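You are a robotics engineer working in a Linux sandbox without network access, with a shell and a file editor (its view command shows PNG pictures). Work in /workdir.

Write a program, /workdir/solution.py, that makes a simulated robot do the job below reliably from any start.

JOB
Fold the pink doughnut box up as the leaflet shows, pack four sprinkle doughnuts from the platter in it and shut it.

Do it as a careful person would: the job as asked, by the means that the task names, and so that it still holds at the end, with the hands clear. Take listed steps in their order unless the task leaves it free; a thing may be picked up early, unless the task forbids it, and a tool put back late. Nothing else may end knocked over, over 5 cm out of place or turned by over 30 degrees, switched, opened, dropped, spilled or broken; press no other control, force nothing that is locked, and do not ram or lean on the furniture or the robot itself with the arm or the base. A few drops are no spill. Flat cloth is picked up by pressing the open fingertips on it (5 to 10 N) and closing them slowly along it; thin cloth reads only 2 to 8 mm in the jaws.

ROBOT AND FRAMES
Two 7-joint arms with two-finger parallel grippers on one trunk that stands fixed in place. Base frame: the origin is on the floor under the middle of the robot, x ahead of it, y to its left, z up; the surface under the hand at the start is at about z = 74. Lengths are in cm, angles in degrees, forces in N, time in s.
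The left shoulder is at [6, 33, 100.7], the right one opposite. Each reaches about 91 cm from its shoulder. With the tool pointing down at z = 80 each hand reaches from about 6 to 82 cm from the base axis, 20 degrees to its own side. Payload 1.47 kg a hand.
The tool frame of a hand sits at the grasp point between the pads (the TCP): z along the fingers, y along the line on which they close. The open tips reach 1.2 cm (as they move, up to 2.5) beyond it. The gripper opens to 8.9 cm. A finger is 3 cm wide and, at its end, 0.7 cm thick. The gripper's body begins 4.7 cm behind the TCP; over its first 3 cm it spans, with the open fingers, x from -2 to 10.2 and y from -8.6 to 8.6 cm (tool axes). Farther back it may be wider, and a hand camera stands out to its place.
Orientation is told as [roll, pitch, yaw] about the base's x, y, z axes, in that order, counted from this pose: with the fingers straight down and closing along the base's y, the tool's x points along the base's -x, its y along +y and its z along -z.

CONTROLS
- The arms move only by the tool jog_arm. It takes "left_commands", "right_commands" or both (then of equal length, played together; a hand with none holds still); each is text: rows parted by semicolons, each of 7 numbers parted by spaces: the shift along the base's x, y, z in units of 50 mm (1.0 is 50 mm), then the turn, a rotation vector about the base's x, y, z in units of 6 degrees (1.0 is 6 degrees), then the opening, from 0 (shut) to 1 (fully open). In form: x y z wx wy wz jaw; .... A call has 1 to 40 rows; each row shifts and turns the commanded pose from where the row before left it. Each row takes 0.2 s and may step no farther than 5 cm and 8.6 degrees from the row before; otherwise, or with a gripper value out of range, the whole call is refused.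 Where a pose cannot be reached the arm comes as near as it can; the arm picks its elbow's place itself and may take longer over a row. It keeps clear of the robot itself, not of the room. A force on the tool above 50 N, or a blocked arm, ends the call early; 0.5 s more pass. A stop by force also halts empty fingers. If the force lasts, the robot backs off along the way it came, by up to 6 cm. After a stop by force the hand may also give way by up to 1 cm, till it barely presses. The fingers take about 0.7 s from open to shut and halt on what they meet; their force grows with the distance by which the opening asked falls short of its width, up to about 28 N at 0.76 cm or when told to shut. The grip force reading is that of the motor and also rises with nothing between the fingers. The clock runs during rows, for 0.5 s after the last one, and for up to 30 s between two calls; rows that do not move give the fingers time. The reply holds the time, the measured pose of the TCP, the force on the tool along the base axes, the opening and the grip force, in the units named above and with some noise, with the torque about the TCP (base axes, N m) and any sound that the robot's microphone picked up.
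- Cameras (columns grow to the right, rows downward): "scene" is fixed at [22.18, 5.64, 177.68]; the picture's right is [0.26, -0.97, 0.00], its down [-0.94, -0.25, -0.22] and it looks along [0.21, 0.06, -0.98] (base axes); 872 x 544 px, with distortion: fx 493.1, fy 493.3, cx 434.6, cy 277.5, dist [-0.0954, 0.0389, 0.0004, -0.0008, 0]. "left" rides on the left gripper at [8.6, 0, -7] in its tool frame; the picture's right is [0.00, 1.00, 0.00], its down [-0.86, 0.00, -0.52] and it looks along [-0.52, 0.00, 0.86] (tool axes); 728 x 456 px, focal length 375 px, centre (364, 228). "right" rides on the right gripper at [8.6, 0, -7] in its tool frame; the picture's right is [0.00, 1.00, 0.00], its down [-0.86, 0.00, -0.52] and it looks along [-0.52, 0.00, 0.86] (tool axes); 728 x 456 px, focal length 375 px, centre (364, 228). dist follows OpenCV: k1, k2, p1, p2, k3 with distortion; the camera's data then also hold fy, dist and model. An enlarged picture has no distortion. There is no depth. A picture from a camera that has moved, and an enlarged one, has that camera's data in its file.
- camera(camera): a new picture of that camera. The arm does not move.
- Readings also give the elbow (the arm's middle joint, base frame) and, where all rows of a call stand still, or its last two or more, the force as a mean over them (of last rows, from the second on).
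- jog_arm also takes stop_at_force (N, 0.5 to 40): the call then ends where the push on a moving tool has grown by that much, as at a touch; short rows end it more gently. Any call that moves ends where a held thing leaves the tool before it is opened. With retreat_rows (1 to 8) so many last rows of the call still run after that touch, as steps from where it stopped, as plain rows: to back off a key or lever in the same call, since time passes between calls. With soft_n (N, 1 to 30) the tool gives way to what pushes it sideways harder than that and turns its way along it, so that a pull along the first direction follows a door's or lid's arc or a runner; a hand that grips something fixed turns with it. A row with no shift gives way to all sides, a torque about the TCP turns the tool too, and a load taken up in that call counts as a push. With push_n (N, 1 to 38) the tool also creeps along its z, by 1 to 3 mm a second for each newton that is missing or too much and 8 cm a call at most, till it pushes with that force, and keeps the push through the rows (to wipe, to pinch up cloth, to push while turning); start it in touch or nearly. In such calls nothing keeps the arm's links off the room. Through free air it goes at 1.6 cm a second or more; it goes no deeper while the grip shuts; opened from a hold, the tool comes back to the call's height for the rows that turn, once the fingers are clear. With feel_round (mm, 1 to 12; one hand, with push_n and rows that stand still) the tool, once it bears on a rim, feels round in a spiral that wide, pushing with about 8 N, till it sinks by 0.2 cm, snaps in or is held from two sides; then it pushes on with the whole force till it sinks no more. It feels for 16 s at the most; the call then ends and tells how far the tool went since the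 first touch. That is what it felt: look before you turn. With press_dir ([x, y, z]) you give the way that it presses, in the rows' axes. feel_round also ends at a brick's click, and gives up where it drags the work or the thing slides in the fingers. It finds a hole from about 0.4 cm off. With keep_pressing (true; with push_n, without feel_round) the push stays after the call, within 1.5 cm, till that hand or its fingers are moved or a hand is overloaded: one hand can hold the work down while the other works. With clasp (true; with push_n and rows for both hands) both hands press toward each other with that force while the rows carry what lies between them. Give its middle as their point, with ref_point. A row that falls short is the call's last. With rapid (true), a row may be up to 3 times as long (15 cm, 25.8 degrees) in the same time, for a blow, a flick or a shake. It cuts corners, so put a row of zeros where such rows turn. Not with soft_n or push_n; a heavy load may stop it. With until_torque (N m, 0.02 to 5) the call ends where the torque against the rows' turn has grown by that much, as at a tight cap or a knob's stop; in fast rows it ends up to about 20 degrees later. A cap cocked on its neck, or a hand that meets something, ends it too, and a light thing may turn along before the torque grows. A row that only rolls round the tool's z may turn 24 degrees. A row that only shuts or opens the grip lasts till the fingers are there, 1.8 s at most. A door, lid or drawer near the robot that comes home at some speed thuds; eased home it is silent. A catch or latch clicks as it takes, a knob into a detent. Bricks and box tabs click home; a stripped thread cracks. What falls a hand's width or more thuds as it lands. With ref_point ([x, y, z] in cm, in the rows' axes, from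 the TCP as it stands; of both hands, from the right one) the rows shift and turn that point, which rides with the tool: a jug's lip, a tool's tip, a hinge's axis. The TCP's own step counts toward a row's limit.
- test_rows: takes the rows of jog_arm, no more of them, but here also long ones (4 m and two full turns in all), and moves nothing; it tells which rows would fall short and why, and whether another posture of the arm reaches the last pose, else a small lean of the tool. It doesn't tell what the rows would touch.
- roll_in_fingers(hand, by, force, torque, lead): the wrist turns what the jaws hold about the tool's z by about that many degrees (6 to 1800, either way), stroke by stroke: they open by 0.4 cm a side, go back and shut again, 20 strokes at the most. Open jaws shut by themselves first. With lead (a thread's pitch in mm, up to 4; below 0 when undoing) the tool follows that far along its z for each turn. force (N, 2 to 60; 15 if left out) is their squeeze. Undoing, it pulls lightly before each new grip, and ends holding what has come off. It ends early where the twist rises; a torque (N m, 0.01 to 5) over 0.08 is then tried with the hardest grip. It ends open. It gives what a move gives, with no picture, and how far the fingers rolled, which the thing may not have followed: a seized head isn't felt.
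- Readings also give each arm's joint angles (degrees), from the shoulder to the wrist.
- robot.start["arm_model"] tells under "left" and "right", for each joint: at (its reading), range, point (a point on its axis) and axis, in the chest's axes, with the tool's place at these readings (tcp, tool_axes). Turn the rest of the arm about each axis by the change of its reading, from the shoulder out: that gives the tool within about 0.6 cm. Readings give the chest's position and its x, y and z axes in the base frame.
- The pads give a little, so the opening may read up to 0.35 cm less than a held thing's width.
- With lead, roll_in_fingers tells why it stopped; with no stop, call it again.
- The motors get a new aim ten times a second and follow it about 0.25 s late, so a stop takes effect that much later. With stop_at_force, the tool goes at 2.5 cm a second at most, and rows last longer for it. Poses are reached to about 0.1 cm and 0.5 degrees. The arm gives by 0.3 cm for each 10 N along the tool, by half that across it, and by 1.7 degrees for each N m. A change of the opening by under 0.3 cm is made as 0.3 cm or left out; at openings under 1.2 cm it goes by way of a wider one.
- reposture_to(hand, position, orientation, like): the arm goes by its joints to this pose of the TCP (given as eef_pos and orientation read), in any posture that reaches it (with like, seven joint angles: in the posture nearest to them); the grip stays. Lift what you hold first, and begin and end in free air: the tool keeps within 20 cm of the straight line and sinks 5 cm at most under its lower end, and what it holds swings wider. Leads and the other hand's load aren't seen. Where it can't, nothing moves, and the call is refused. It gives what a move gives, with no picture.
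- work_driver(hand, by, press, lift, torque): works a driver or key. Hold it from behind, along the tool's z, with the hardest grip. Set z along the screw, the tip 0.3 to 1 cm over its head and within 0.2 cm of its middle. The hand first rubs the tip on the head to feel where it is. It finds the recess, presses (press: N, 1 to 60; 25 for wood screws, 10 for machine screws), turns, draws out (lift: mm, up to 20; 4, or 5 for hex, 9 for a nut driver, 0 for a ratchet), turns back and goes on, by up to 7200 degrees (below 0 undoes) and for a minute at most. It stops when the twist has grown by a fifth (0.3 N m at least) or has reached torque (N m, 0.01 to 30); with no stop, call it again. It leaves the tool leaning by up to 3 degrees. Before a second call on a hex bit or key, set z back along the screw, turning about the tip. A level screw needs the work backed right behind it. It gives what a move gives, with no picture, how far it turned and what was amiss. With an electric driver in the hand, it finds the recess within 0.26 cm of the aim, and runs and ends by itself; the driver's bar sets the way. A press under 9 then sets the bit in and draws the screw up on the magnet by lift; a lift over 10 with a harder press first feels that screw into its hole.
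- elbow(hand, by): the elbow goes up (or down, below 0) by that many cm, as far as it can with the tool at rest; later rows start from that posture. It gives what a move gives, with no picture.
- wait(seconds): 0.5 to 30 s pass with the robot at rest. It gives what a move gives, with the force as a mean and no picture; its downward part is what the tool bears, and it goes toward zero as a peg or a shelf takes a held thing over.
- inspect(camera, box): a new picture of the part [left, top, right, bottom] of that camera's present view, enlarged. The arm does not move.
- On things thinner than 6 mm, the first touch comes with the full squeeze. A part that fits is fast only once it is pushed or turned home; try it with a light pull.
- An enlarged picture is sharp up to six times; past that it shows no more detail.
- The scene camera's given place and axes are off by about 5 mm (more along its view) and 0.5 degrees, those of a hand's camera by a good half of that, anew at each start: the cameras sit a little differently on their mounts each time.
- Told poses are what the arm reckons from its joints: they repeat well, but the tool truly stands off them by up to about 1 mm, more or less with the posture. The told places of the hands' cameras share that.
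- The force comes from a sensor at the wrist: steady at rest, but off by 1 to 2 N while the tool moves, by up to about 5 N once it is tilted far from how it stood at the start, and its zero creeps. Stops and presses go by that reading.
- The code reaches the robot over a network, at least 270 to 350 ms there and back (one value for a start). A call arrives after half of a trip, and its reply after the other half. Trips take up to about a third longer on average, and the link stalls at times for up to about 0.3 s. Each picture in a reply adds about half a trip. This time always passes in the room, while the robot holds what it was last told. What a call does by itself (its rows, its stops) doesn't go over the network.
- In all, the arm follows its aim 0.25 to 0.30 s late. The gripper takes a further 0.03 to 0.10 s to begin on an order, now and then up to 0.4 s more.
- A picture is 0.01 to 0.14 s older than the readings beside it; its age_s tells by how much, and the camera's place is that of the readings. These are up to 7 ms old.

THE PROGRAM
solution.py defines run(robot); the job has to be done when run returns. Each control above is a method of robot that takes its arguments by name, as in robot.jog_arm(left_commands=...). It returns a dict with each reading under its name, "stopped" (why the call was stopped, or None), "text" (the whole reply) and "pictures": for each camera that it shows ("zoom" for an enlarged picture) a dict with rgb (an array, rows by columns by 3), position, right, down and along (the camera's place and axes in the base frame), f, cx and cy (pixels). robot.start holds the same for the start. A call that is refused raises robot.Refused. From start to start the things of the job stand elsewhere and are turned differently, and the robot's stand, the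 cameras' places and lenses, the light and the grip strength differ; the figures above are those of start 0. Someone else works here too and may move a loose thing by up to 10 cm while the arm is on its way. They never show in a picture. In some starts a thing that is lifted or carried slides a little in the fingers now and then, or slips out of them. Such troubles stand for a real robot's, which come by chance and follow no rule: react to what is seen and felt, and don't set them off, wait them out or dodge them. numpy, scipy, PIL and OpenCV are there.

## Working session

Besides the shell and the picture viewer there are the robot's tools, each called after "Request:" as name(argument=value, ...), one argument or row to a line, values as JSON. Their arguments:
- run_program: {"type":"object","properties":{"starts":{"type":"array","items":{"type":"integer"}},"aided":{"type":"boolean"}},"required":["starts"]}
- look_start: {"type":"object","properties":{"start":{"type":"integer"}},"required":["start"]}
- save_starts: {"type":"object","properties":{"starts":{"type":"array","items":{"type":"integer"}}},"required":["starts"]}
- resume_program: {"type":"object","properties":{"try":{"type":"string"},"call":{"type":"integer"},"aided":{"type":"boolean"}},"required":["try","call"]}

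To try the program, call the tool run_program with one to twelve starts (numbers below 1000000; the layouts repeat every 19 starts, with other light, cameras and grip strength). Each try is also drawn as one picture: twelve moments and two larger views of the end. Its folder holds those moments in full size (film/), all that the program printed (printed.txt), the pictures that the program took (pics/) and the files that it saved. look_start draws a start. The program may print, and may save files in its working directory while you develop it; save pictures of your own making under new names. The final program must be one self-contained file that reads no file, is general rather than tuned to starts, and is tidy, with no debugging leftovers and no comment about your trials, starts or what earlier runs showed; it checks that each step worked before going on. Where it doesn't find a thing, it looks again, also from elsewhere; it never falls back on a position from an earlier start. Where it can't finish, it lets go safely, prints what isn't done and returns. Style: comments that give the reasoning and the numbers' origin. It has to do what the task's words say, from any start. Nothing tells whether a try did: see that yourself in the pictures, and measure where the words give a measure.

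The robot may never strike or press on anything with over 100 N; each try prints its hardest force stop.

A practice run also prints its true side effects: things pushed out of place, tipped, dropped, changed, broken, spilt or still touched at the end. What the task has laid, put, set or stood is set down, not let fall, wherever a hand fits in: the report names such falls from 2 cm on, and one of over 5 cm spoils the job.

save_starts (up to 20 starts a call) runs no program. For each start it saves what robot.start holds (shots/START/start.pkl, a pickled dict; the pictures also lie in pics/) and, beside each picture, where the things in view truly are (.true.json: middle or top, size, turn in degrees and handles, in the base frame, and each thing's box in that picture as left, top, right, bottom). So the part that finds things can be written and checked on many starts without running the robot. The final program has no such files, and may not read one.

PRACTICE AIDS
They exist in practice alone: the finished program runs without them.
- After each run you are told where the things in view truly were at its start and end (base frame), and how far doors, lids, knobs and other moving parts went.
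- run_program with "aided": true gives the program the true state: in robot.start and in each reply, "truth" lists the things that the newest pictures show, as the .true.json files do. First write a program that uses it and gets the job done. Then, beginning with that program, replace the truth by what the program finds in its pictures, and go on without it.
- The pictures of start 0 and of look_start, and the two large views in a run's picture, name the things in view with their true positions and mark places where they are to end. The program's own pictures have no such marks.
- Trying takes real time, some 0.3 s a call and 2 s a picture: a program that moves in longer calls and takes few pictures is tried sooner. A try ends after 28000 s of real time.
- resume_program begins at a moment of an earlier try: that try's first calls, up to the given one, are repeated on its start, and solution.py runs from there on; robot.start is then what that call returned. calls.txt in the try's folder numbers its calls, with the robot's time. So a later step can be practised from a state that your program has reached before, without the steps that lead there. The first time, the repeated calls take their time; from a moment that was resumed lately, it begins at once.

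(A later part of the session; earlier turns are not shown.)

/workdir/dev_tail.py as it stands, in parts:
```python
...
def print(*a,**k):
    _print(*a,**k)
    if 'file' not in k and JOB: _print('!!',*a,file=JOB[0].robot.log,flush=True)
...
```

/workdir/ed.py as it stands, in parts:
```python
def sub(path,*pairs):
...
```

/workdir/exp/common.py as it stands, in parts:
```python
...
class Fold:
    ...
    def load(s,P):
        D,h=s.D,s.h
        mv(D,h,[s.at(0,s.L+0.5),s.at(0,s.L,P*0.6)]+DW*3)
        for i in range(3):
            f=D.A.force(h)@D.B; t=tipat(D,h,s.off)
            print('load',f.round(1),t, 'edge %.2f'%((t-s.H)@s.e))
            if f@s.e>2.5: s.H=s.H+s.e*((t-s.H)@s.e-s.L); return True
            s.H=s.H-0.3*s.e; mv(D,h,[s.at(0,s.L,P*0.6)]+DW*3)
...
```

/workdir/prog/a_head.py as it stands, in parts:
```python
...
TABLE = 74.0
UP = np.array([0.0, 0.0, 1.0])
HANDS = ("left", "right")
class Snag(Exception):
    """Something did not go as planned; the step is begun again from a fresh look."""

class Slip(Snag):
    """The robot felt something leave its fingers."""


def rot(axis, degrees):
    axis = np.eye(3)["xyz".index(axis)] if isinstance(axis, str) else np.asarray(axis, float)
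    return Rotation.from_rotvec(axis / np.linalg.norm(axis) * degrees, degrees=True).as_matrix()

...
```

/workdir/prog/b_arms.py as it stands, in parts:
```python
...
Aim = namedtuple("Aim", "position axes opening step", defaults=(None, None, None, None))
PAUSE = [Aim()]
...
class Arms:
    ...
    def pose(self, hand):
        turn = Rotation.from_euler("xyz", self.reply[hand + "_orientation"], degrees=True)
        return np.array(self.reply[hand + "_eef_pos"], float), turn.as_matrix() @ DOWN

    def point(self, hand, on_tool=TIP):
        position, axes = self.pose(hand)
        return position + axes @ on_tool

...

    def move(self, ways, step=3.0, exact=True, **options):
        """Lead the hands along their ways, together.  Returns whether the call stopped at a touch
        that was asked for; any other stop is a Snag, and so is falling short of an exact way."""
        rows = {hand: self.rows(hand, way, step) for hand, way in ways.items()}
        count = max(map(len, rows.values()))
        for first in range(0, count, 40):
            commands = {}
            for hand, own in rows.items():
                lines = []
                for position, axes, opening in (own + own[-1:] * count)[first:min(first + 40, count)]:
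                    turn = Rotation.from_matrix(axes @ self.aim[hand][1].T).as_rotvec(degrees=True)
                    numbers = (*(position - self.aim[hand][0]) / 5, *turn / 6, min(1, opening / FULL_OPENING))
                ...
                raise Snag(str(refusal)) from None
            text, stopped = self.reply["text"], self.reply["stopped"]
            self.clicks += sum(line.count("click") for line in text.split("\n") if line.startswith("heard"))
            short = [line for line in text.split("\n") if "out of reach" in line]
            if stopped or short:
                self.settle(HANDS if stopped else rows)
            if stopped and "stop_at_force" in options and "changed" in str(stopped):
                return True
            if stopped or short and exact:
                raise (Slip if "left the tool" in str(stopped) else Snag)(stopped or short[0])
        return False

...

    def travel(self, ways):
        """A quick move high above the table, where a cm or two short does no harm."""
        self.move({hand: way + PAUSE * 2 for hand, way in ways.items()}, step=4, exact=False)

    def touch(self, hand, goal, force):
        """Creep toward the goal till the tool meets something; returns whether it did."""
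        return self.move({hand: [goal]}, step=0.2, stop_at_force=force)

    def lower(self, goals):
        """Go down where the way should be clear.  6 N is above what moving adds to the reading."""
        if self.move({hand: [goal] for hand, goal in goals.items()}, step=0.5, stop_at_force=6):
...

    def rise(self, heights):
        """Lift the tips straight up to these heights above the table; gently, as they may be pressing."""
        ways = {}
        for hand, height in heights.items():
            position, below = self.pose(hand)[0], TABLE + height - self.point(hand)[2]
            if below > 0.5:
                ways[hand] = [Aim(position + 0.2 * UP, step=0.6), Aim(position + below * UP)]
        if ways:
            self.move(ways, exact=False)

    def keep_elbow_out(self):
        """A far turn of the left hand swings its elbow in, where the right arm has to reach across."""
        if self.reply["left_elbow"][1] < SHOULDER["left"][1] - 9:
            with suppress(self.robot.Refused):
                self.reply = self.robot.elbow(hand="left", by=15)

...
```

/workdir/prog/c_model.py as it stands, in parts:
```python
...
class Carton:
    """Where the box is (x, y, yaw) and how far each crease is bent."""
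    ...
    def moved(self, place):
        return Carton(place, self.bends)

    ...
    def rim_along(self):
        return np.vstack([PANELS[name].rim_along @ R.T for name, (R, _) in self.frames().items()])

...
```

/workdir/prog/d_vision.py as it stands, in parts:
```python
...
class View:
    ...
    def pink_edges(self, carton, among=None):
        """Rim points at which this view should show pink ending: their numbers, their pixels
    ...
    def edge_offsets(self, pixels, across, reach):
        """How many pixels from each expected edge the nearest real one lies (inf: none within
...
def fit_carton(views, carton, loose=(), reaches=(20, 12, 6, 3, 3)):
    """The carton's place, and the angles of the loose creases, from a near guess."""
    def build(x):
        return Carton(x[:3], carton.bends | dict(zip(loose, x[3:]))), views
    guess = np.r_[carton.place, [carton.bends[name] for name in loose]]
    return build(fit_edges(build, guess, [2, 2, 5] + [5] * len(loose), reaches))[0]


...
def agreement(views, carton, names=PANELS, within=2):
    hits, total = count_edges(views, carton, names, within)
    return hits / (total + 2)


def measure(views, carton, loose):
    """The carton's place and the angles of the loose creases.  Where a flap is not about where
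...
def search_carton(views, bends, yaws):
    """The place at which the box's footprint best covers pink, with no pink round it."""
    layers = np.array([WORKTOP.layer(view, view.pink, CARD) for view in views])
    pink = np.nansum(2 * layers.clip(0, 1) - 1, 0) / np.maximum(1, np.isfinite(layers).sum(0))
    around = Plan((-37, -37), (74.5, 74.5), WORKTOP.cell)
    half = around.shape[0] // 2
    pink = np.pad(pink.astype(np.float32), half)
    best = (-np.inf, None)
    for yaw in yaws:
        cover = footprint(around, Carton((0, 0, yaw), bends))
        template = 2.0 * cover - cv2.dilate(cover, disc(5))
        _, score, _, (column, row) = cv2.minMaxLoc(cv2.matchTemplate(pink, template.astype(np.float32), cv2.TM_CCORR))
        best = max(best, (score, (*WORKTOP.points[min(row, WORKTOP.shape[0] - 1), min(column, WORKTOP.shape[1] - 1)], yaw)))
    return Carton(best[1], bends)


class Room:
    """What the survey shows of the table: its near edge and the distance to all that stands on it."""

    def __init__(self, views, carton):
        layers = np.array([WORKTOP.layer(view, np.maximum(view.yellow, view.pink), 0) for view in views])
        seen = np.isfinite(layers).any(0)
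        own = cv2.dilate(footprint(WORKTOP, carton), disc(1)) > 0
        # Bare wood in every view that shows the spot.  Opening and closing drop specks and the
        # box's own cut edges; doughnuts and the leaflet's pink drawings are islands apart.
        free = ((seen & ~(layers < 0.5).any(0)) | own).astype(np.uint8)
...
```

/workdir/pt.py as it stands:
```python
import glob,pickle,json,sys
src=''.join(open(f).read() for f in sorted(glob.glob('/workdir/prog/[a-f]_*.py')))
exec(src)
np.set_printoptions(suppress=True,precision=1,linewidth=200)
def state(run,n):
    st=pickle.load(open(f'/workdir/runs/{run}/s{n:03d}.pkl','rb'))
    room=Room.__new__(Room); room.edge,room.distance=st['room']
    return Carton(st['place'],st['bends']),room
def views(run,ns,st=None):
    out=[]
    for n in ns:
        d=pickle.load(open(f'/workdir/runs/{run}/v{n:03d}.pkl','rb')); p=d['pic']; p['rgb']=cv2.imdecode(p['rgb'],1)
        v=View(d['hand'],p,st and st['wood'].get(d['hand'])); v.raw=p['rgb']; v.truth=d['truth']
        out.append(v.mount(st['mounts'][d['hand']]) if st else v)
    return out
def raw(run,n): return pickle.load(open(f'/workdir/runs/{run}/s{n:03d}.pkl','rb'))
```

```bash
cd /workdir && for r in 058_start10 058_start21 061_start26; do grep -E '^== .*survey' runs/$r/log.txt | cut -c1-90 | head -4; done; grep 'carry<pack' runs/061_start26/log.txt | cut -c1-120; grep -h 'touch<pick\|carry<pack' runs/057_start8/log.txt | cut -c1-120 | head -8; python3 - <<'E'
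import pickle
st=pickle.load(open('/workdir/shots/3/start.pkl','rb'))
print([k for k in st])
E
grep -h 'finger_force' runs/061_start24/calls.txt | head -3; head -c 600 runs/061_start24/calls.txt
```

```text
== 9 survey [58.6  4.8 36.9] err[-0.  -0.  -0.1]  edge30.5 dn3
== 23 survey [49.  12.6  0.1] err[-0.1  0.1  0.1]  edge30.5 dn3
== 184 survey [48.4 12.3  0.6] err[-0.   0.1  0.6]  edge30.5 dn3
== 390 survey [48.2 14.2  0.3] err[-0.1  2.9  0.3] BW 132/50 LID 41/48 edge30.5 dn4
== 9 survey [ 37.1  16.  -30.1] err[ 0.3  0.2 -0.1]  edge20.5 dn3
== 23 survey [42.1 10.2 -1.3] err[ 0.2  0.1 -0.3]  edge21.0 dn3
== 195 survey [44.6  9.9  3.3] err[ 0.1 -0.1  0.3]  edge20.5 dn3
== 9 survey [45.6 14.4 17. ] err[-0.  0. -0.]  edge25.5 dn2
== 23 survey [45.9 14.9  0.4] err[-0.1 -0.   0.4]  edge25.5 dn2
== 184 survey [45.6 14.4  0.9] err[ 0.1 -0.  -0.1]  edge25.5 dn2
288 carry<pack<run r[3.2 3.1 7 ] F[ 1 -0 -0] w3.7 g1.0  
289 view<carry<pack  
290 view<carry<pack  
291 touch<carry<pack r[3.2 3.1 0.6] F[ 1 -0 0] w3.7 g1.1  
292 carry<pack<run r[3.2 3.1 3.6] F[1 0 0] w5.8  
306 carry<pack<run r[-3.1 3.4 7 ] F[1 0 0] w3.7 g1.8  
307 carry<pack<run r[-3.1 3.4 7 ] F[1 0 0] w3.7 g1.8  
308 view<carry<pack  
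309 view<carry<pack  
310 touch<carry<pack r[-3.1 3.5 0.6] F[ 1 -0 2] w3.7 g1.4  
311 carry<pack<run r[-3.1 3.3 3.6] F[1 0 0] w5.8  
325 carry<pack<run r[ 3.2 -2.9 7 ] F[ 1 0 -0] w3.8 g1.4  
326 carry<pack<run r[ 3.2 -2.9 7 ] F[ 1 0 -0] w3.8  
327 view<carry<pack  
328 view<carry<pack  
329 touch<carry<pack r[ 3.1 -2.9 0.6] F[1 0 1] w3.9 g1.4  
330 carry<pack<run r[ 3.1 -2.9 3.7] F[ 1 0 -0] w5.8  
344 carry<pack<run r[-3.3 -2.9 7 ] F[ 1 1 -0] w3.7 g0.9  
345 carry<pack<run r[-3.2 -3  7 ] F[ 1 -0 -0] w3.7 g1.6  
346 view<carry<pack  
347 view<carry<pack  
348 touch<carry<pack r[-3.2 -2.9 0.6] F[ 1 -0 1] w3.7 g2.0 FW89 
349 carry<pack<run r[-3.2 -3  3.6] F[ 1 -0 -0] w5.8  
413 touch<pick<pack r[ 4.1 -16.6  1.2] F[-0 0 1] w5.8  stopped in row 16 (right hand): the force on the tool changed by 
415 carry<pack<run r[3.1 3.3 6.9] F[ 0 -0 -0] w3.8  
416 view<carry<pack  
417 view<carry<pack  
418 touch<carry<pack r[3.2 3.3 0.6] F[ 1 -0 1] w3.8 g1.6  
419 carry<pack<run r[3.1 3.2 3.6] F[ 0 0 -0] w5.8  
431 touch<pick<pack r[ -3.5 -17.4  1 ] F[1 0 1] w5.8  stopped in row 16 (right hand): the force on the tool changed by a
433 carry<pack<run r[-3.2 3.3 7 ] F[ 0 -0 0] w3.7 g1.4  
['stopped', 'text', 'clock', 'left_eef_pos', 'left_orientation', 'left_contact_force', 'left_wrist_torque', 'left_gripper_width', 'left_finger_force', 'left_joint angles', 'left_elbow', 'right_eef_pos', 'right_orientation', 'right_contact_force', 'right_wrist_torque', 'right_gripper_width', 'right_finger_force', 'right_joint angles', 'right_elbow', 'chest position', 'chest axes', 'pictures', 'arm_model']
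1 1.9 s jog_arm
2 3.3 s reposture_to
3 10.6 s reposture_to
4 14.7 s jog_arm
5 15.0 s camera
6 15.6 s camera
7 18.6 s jog_arm
8 18.9 s camera
9 19.5 s camera
10 26.9 s jog_arm
11 27.3 s camera
12 27.9 s camera
13 33.9 s jog_arm
14 35.7 s jog_arm
15 37.8 s jog_arm
16 45.3 s jog_arm
17 47.6 s jog_arm
18 53.7 s jog_arm
19 54.0 s camera
20 54.5 s camera
21 57.4 s jog_arm
22 57.8 s camera
23 58.3 s camera
24 63.3 s jog_arm
25 63.6 s camera
26 64.2 s camera
27 67.9 s jog_arm
28 70.4 s jog_arm
29 70.7 s camera
30 74.6 s jog_arm
31 74.9 s camera
32 78.8 s jog_arm
33 79.2 s camera
34 85.7 s jog_arm
35 8
```

```bash
cd /workdir && cat ed.py && cp -r prog prog_061 && python3 - <<'E'
from ed import sub
sub('prog/a_head.py',
'''class Slip(Snag):
    """The robot felt something leave its fingers."""
''','''class Slip(Snag):
    """The robot felt something leave its fingers."""


class Short(Snag):
    """A hand fell short of a row, which ends the call for both hands."""
''')
sub('prog/b_arms.py',
('    def move(self, ways, step=3.0, exact=True','        rows = {hand: self.rows'),
'''    def move(self, ways, step=3.0, **options):
        """Lead the hands along their ways, together.  Returns whether the call stopped at a touch
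        that was asked for; any other stop is a Snag."""
''',
('            if stopped or short and exact:','        return False'),
'''            if stopped:
                raise (Slip if "left the tool" in str(stopped) else Snag)(stopped)
            if short:
                raise Short(short[0])
''',
('    def travel(self, ways):','    def touch('),
'''    def travel(self, ways):
        """A quick move high above the table, where a cm or two short does no harm."""
        try:
            self.move({hand: way + PAUSE * 2 for hand, way in ways.items()}, step=4)
        except Short:
            for hand, way in ways.items():
                with suppress(Short):
                    self.move({hand: way[-1:] + PAUSE * 2}, step=4)

''',
('    def rise(self, heights):','    def keep_elbow_out'),
'''    def rise(self, heights):
        """Lift the tips straight up to these heights above the table: gently, as they may be pressing,
        and by turns if the hands are in each other's way."""
        def below(hand):
            return TABLE + heights[hand] - self.point(hand)[2]
        for hands in (HANDS, ["right"], ["left"], ["right"]):
            ways = {hand: [Aim(self.pose(hand)[0] + 0.2 * UP, step=0.6), Aim(self.pose(hand)[0] + below(hand) * UP)]
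                    for hand in hands if hand in heights and below(hand) > 1.5}
            if ways:
                with suppress(Snag):
                    self.move(ways)
        if max(map(below, heights)) > 4:
            raise Snag("a hand does not come up")

''')
E
grep -n "exact" prog/*.py; grep -h 'rise<' runs/061_start24/log.txt | cut -c1-110 | head -30
```

```text
def sub(path,*pairs):
    s=open(path).read()
    for old,new in zip(pairs[::2],pairs[1::2]):
        if isinstance(old,tuple):
            i=s.index(old[0]); j=s.index(old[1],i); s=s[:i]+new+s[j:]
        else:
            assert s.count(old)==1,(s.count(old),old); s=s.replace(old,new)
    open(path,'w').write(s)
17 rise<part<survey l[-0.2 28.8 13 ] F[ 0 -0 -0] w0.0 r[ 0.1 -9.6 13 ] F[-0 -0 -0] w0.0  
60 rise<part<look l[12.4 -1.3 13 ] F[0 0 0] w0.0 r[-3.7 1.1 13 ] F[ 0 0 -1] w0.0  
81 rise<part<look l[ 2.6 -0.5 13 ] F[ 0 0 -0] w0.0 r[-12.4  1.1 13 ] F[-0 0 -0] w0.0  
98 rise<part<look l[-5.2 11.7 12.8] F[-0 0 0] w0.0 r[ 0.1 -11.8 13 ] F[-0 0 -0] w0.0  
115 rise<part<look l[ 0 16.5 12.9] F[ 0 0 -0] w0.0 r[ -5.2 -11.6 12.9] F[-0 -0 -1] w0.0 NS74 
132 rise<part<look l[-0.2 16.2 13 ] F[-0 0 -0] w0.0 r[-11.1 -4.9 13 ] F[-0 0 -1] w0.0  
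168 rise<pinch_wall<fold_front r[-1.1 -7.9 8.1] F[-0 -0 -1] w4.0  
172 rise<part<look l[-0.1 2.8 13 ] F[-0 -0 -0] w0.0 r[-0.1 -7.8 12.9] F[-0 -0 -1] w0.0  
202 rise<part<look l[12.2 19.8 13 ] F[-0 0 -0] w0.0 r[-3.2 21.6 13 ] F[-0 -0 -1] w0.0 box(45.2, 13.4, 2.0, 0) 
221 rise<part<look l[ 1.2 20.4 13 ] F[-0 0 0] w0.0 r[-12.1 22.3 13 ] F[-0 -0 -1] w0.0  
240 rise<part<look l[-0.1 33.5 13 ] F[-0 0 0] w0.0 r[ 0.8 18.7 13 ] F[-0 -0 -0] w0.0 box(45.0, 13.2, 2.0, 0) 
257 rise<part<look l[-0.3 27.1 24 ] F[-0 0 -0] w3.0 r[-0.2 -7.4 12.9] F[-0 -0 -1] w0.0 FW89 
271 rise<part<look l[-0.6 34.3 24.1] F[-0 -0 -1] w0.0 r[-0 -7.1 13 ] F[-0 -0 -0] w0.0  
292 rise<part<look r[ 3  3.1 13.3] F[-0 -0 -1] w5.8  
310 rise<part<look l[ 0 22.5 24 ] F[-0 0 0] w0.0 r[-3  3.3 13.3] F[ 0 -0 -1] w5.8  
328 rise<part<look r[ 3 -2.9 13.3] F[-0 -0 -1] w5.8  
346 rise<part<look r[-3 -3.1 13.3] F[-0 -0 -1] w5.8  
369 rise<part<look l[ 0  6.8 24 ] F[-1 -0 0] w0.0 r[ 0.2 -13.7 12.9] F[-0 0 -1] w0.0 FWi91 
374 rise<part<withdraw l[ 0.1 22.2 23.9] F[-0 0 0] w0.0  
```

```bash
cd /workdir && cat > t_look.py <<'E'
exec(open('pt.py').read())
import re,time
rng=np.random.default_rng(0)
def byway(vs,c,within):
    al=np.abs(c.rim_along()@c.axes); out=[]
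    for among in (al[:,0]>0.7,al[:,1]>0.7):
        hits=total=0
        for v in vs:
            ids,px,ac=v.pink_edges(c,among)
            if len(ids):
                o=v.edge_offsets(px,ac,within); hits+=(np.abs(o)<within).sum(); total+=(~np.isnan(o)).sum()
        out.append(hits/(total+2))
    return out
for run in sys.argv[1:]:
    for l in open(f'runs/{run}/log.txt'):
        m=re.match(r'== (\d+) look',l)
        if not m: continue
        n=int(m[1]); st=raw(run,n); c=Carton(st['place'],st['bends']); vs=views(run,[n-1,n],st)
        bad=[]
        for d in ((0,3),(0,-3),(0,5),(0,-5),(0,8),(0,-8),(4,0),(-4,0)):
            g=fit_carton(vs,c.moved(c.place+(*(c.axes[:2,:2]@d),0)))
            if np.linalg.norm((g.place-c.place)[:2])>0.7: bad.append((agreement(vs,g),min(byway(vs,g,2))))
        print(run[4:],n,'%.2f'%agreement(vs,c),np.round(byway(vs,c,2),2).tolist(),len(bad),np.round(np.max(bad,0),2).tolist() if bad else '',flush=True)
E
time python3 t_look.py 061_start28 | cut -c1-100
```

```text
start28 44 0.85 [0.83, 0.84] 6 [0.44, 0.04]
start28 65 0.86 [0.83, 0.85] 6 [0.4, 0.03]
start28 86 0.97 [0.83, 0.98] 6 [0.39, 0.09]
start28 103 0.97 [0.94, 0.98] 6 [0.29, 0.03]
start28 120 0.88 [0.94, 0.98] 8 [0.4, 0.08]
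start28 137 0.96 [0.94, 0.98] 7 [0.43, 0.13]
start28 177 0.96 [0.95, 0.98] 7 [0.37, 0.02]
start28 203 0.96 [0.93, 0.97] 6 [0.36, 0.03]
start28 222 0.95 [0.92, 0.97] 7 [0.38, 0.03]
start28 241 0.95 [0.92, 0.97] 7 [0.35, 0.02]
start28 260 0.95 [0.92, 0.97] 7 [0.38, 0.02]
start28 276 0.96 [0.91, 0.98] 6 [0.42, 0.02]
start28 291 0.95 [0.9, 0.98] 6 [0.26, 0.03]
start28 295 0.95 [0.9, 0.98] 6 [0.26, 0.03]
start28 313 0.94 [0.91, 0.96] 6 [0.26, 0.04]
start28 331 0.97 [0.96, 0.97] 7 [0.25, 0.05]
start28 349 0.96 [0.96, 0.97] 7 [0.26, 0.05]
start28 367 0.97 [0.98, 0.98] 7 [0.25, 0.08]
start28 390 0.93 [0.95, 0.93] 4 [0.41, 0.01]
start28 402 0.92 [0.95, 0.84] 8 [0.32, 0.37]
real	0m34.834s
user	0m34.409s
sys	0m0.168s
```

```bash
cd /workdir && cat > t_sure.py <<'E'
exec(open('t_look.py').read().split('for run in')[0])
for run in sys.argv[1:]:
    L=open(f'runs/{run}/log.txt').read().split('\n'); st=None
    for i,l in enumerate(L):
        m=re.match(r'== (\d+) ',l)
        if m: st=raw(run,int(m[1]))
        m=re.match(r'(\d+) view<(approach|slide|carry)<(\w+)',l)
        if not m or not re.match(r'\d+ view<'+m[2],L[i-1]): continue
        n=int(m[1]); c=Carton(st['place'],st['bends']); vs=views(run,[n-1,n],st)
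        bad=[]
        for d in ((0,3),(0,-3),(0,6),(0,-6),(4,0),(-4,0)):
            c2=c.moved(c.place+(*(c.axes[:2,:2]@d),0)); g=fit_carton(vs,c2)
            if np.linalg.norm((g.place-c2.place)*(1,1,.25))<=0.7: bad.append((agreement(vs,g,within=4),min(byway(vs,g,4))))
        g=fit_carton(vs,c)
        print(run[4:],n,m[3],'%.2f'%agreement(vs,g,within=4),np.round(byway(vs,g,4),2).tolist(),'sh%.2f'%np.linalg.norm((g.place-c.place)*(1,1,.25)),len(bad),np.round(np.max(bad,0),2).tolist() if bad else '',flush=True)
E
(python3 t_sure.py 061_start28 > o1.txt &  python3 t_sure.py 061_start35 > o2.txt; wait); paste o1.txt o2.txt | cut -c1-170
```

```text
start28 12 make_room 0.79 [0.87, 0.74] sh0.26 1 [0.15, 0.07]	start35 12 make_room 0.64 [0.84, 0.54] sh0.16 0 
start28 48 begin_flap 0.84 [0.73, 0.85] sh0.09 1 [0.33, 0.03]	start35 48 begin_flap 0.77 [0.68, 0.78] sh0.17 1 [0.33, 0.1]
start28 69 begin_flap 0.92 [0.89, 0.91] sh0.05 1 [0.31, 0.04]	start35 69 begin_flap 0.90 [0.9, 0.89] sh0.04 1 [0.29, 0.04]
start28 90 sweep_ears 0.98 [0.9, 0.98] sh0.05 2 [0.05, 0.02]	start35 90 sweep_ears 0.92 [0.65, 0.98] sh0.03 5 [0.31, 0.19]
start28 107 sweep_ears 0.95 [0.95, 0.98] sh0.02 3 [0.23, 0.15]	start35 107 sweep_ears 0.87 [0.78, 0.98] sh0.01 3 [0.22, 0.15]
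start28 124 push_sides 0.92 [0.97, 0.97] sh0.02 2 [0.2, 0.09]	start35 124 sweep_ears 0.85 [0.82, 0.97] sh0.04 3 [0.27, 0.11]
start28 141 begin_flap 0.91 [0.85, 0.97] sh0.09 2 [0.27, 0.12]	start35 141 push_sides 0.83 [0.77, 0.96] sh0.03 4 [0.3, 0.19]
start28 187 make_room 0.95 [0.98, 0.99] sh0.05 1 [0.18, 0.04]	start35 158 begin_flap 0.82 [0.68, 0.97] sh0.09 0 
start28 207 begin_flap 0.94 [0.93, 0.96] sh0.08 0 	start35 209 begin_flap 0.90 [0.91, 0.92] sh0.04 1 [0.3, 0.04]
start28 226 begin_flap 0.85 [0.92, 0.89] sh0.05 1 [0.12, 0.08]	start35 228 begin_flap 0.78 [0.79, 0.86] sh0.10 1 [0.12, 0.04]
start28 245 begin_flap 0.95 [0.97, 0.99] sh0.10 2 [0.25, 0.0]	start35 247 begin_flap 0.78 [0.79, 0.89] sh0.07 1 [0.12, 0.08]
start28 264 tilt_lid 0.94 [0.82, 0.99] sh0.06 1 [0.13, 0.0]	start35 261 begin_flap 0.95 [0.97, 0.97] sh0.19 1 [0.2, 0.01]
start28 280 stand_lid 0.97 [0.93, 0.98] sh0.06 1 [0.34, 0.03]	start35 280 tilt_lid 0.92 [0.82, 0.96] sh0.12 0 
start28 306 pack 0.92 [0.88, 0.99] sh0.05 1 [0.24, 0.06]	start35 296 stand_lid 0.95 [0.91, 0.96] sh0.11 1 [0.19, 0.04]
start28 324 pack 0.96 [0.9, 0.98] sh0.06 0 	start35 321 pack 0.87 [0.85, 0.95] sh0.04 4 [0.3, 0.07]
start28 342 pack 0.96 [0.97, 0.94] sh0.03 4 [0.23, 0.04]	start35 339 pack 0.93 [0.87, 0.98] sh0.15 4 [0.29, 0.06]
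start28 360 pack 0.95 [0.97, 0.92] sh0.04 5 [0.25, 0.06]	start35 357 pack 0.93 [0.93, 0.94] sh0.06 3 [0.21, 0.07]
start28 371 stand_lid 0.94 [0.91, 0.95] sh0.07 2 [0.34, 0.11]	start35 375 pack 0.90 [0.86, 0.91] sh0.03 6 [0.26, 0.08]
start28 394 stand_lid 0.95 [0.96, 0.97] sh0.10 0 	start35 386 stand_lid 0.93 [0.88, 0.95] sh0.19 1 [0.17, 0.06]
start28 406 stand_lid 0.96 [0.89, 0.97] sh0.06 1 [0.3, 0.03]	
```

```bash
cd /workdir && python3 - <<'E'
from ed import sub
sub('prog/d_vision.py',
'''    return Carton(best[1], bends)

''','''    return Carton(best[1], bends)


def locate(views, bends, yaws, loose):
    """Find the box anywhere.  A raised lid misleads the search by some cm along the box, so the fit
    is begun at several places."""
    rough = search_carton(views, bends, yaws)
    starts = [rough.moved(rough.place + shift * rough.axes[:, 1]) for shift in range(-6, 7, 2)]
    fits = [fit_carton(views, start, reaches=(16, 8, 4)) for start in starts]
    return measure(views, max(fits, key=lambda fit: agreement(views, fit, within=4)), loose)

''')
E
cat > t_surv.py <<'E'
exec(open('pt.py').read())
import re,time
for run,want in [a.split(':') for a in sys.argv[1:]]:
    L=open(f'runs/{run}/log.txt').read().split('\n'); st=None; ns=[]
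    for l in L:
        m=re.match(r'(\d+) view<(<genexpr><)?views_from<survey',l) or re.match(r'(\d+) view<.*survey',l)
        if m: ns.append(int(m[1]))
        m=re.match(r'== (\d+) look',l)
        if m: st=raw(run,int(m[1]))
        if len(ns)==4:
            if st and ns[0]>=int(want):
                vs=views(run,ns,st); b=vs[-1].truth['pink doughnut box']; tr=np.array([*b['centre'][:2],b['yaw']])
                for bends,loose in ((st['bends'],()),)+(((st['bends']|{"back wall":50,"lid":48,"tuck":60},["back wall","lid","tuck"]),) if run!='061_start22' and ns[0]>360 else ()):
                    t=time.time(); c=locate(vs,bends,st['place'][2]+np.arange(-40,41,4),loose)
                    print(run,ns[0],(c.place-tr).round(1),'ag %.2f %.2f'%(agreement(vs,c,within=4),agreement(vs,c)),[round(c.bends[k]) for k in ('back wall','lid','tuck')],'%.1fs'%(time.time()-t),flush=True)
            ns=[]
E
(python3 t_surv.py 061_start22:350 061_start6:100 > o1.txt & python3 t_surv.py 061_start28:100 058_start10:100 > o2.txt; wait); cat o1.txt o2.txt
```

```text
061_start22 362 [-0.1 -0.   0.5] ag 0.96 0.94 [34, 4, 67] 1.6s
061_start22 368 [-0.1 -0.   0.6] ag 0.96 0.94 [34, 4, 67] 1.8s
061_start22 379 [-0.1 -0.   0.5] ag 0.97 0.95 [34, 4, 67] 1.9s
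061_start22 385 [-0.1 -0.   0.5] ag 0.96 0.93 [34, 4, 67] 1.9s
061_start22 396 [-0.1 -0.   0.6] ag 0.95 0.94 [34, 4, 67] 1.9s
061_start22 402 [-0.1 -0.   0.6] ag 0.95 0.93 [34, 4, 67] 1.8s
061_start22 413 [-0.1 -0.   0.6] ag 0.97 0.96 [34, 4, 67] 1.8s
061_start22 419 [-0.1 -0.   0.6] ag 0.95 0.93 [34, 4, 67] 1.8s
061_start22 430 [-0.1 -0.   0.6] ag 0.96 0.95 [34, 4, 67] 1.9s
061_start22 436 [-0.1 -0.   0.6] ag 0.95 0.92 [34, 4, 67] 1.8s
061_start6 146 [0.1 0.  0.1] ag 0.64 0.53 [0, 0, 0] 1.6s
061_start6 195 [ 0.2 -0.  -0.1] ag 0.77 0.62 [0, 0, 0] 1.1s
061_start6 204 [ 0.2  0.  -0. ] ag 0.91 0.74 [0, 0, 0] 1.2s
061_start6 210 [0.2 0.1 0. ] ag 0.74 0.66 [0, 0, 0] 1.3s
061_start6 216 [0.2 0.  0. ] ag 0.77 0.64 [0, 0, 0] 1.2s
061_start28 180 [ 0.1 -0.   0.2] ag 0.94 0.92 [0, 0, 0] 1.7s
061_start28 195 [ 0.1 -0.1  0.1] ag 0.97 0.96 [0, 0, 0] 2.0s
061_start28 428 [ 0.1 -0.1 -0.2] ag 0.75 0.70 [21, 43, 67] 1.8s
061_start28 428 [-0.1  6.1  0.4] ag 0.54 0.46 [44, 57, 110] 2.3s
061_start28 434 [ 0.1 -0.   0. ] ag 0.74 0.70 [21, 43, 67] 1.7s
061_start28 434 [-0.1  7.7  0.1] ag 0.50 0.42 [65, 46, 120] 2.8s
061_start28 440 [ 0.1 -0.1 -0. ] ag 0.73 0.68 [21, 43, 67] 1.7s
061_start28 440 [-0.1  5.9  0.3] ag 0.57 0.49 [42, 58, 0] 2.9s
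058_start10 180 [-0.   0.1  0.6] ag 0.92 0.91 [0, 0, 0] 1.8s
058_start10 374 [-0.1  0.2  0.4] ag 0.23 0.20 [35, -1, 68] 1.7s
058_start10 374 [-0.1  0.1  0.5] ag 0.88 0.87 [49, 49, 47] 1.8s
058_start10 380 [-0.1  0.1  0.2] ag 0.33 0.32 [35, -1, 68] 1.8s
058_start10 380 [-0.1  0.1  0.2] ag 0.90 0.89 [49, 49, 49] 1.9s
058_start10 386 [-0.1  0.2  0.4] ag 0.34 0.31 [35, -1, 68] 1.9s
058_start10 386 [-0.1  0.1  0.3] ag 0.89 0.88 [49, 49, 48] 1.8s
058_start10 396 [-0.1  0.2  0.3] ag 0.22 0.20 [35, -1, 68] 1.9s
058_start10 396 [-0.1  0.1  0.4] ag 0.88 0.86 [49, 49, 47] 1.9s
058_start10 402 [-0.   0.1  0.2] ag 0.34 0.33 [35, -1, 68] 1.8s
058_start10 402 [-0.   0.1  0.2] ag 0.90 0.89 [49, 49, 50] 1.8s
```

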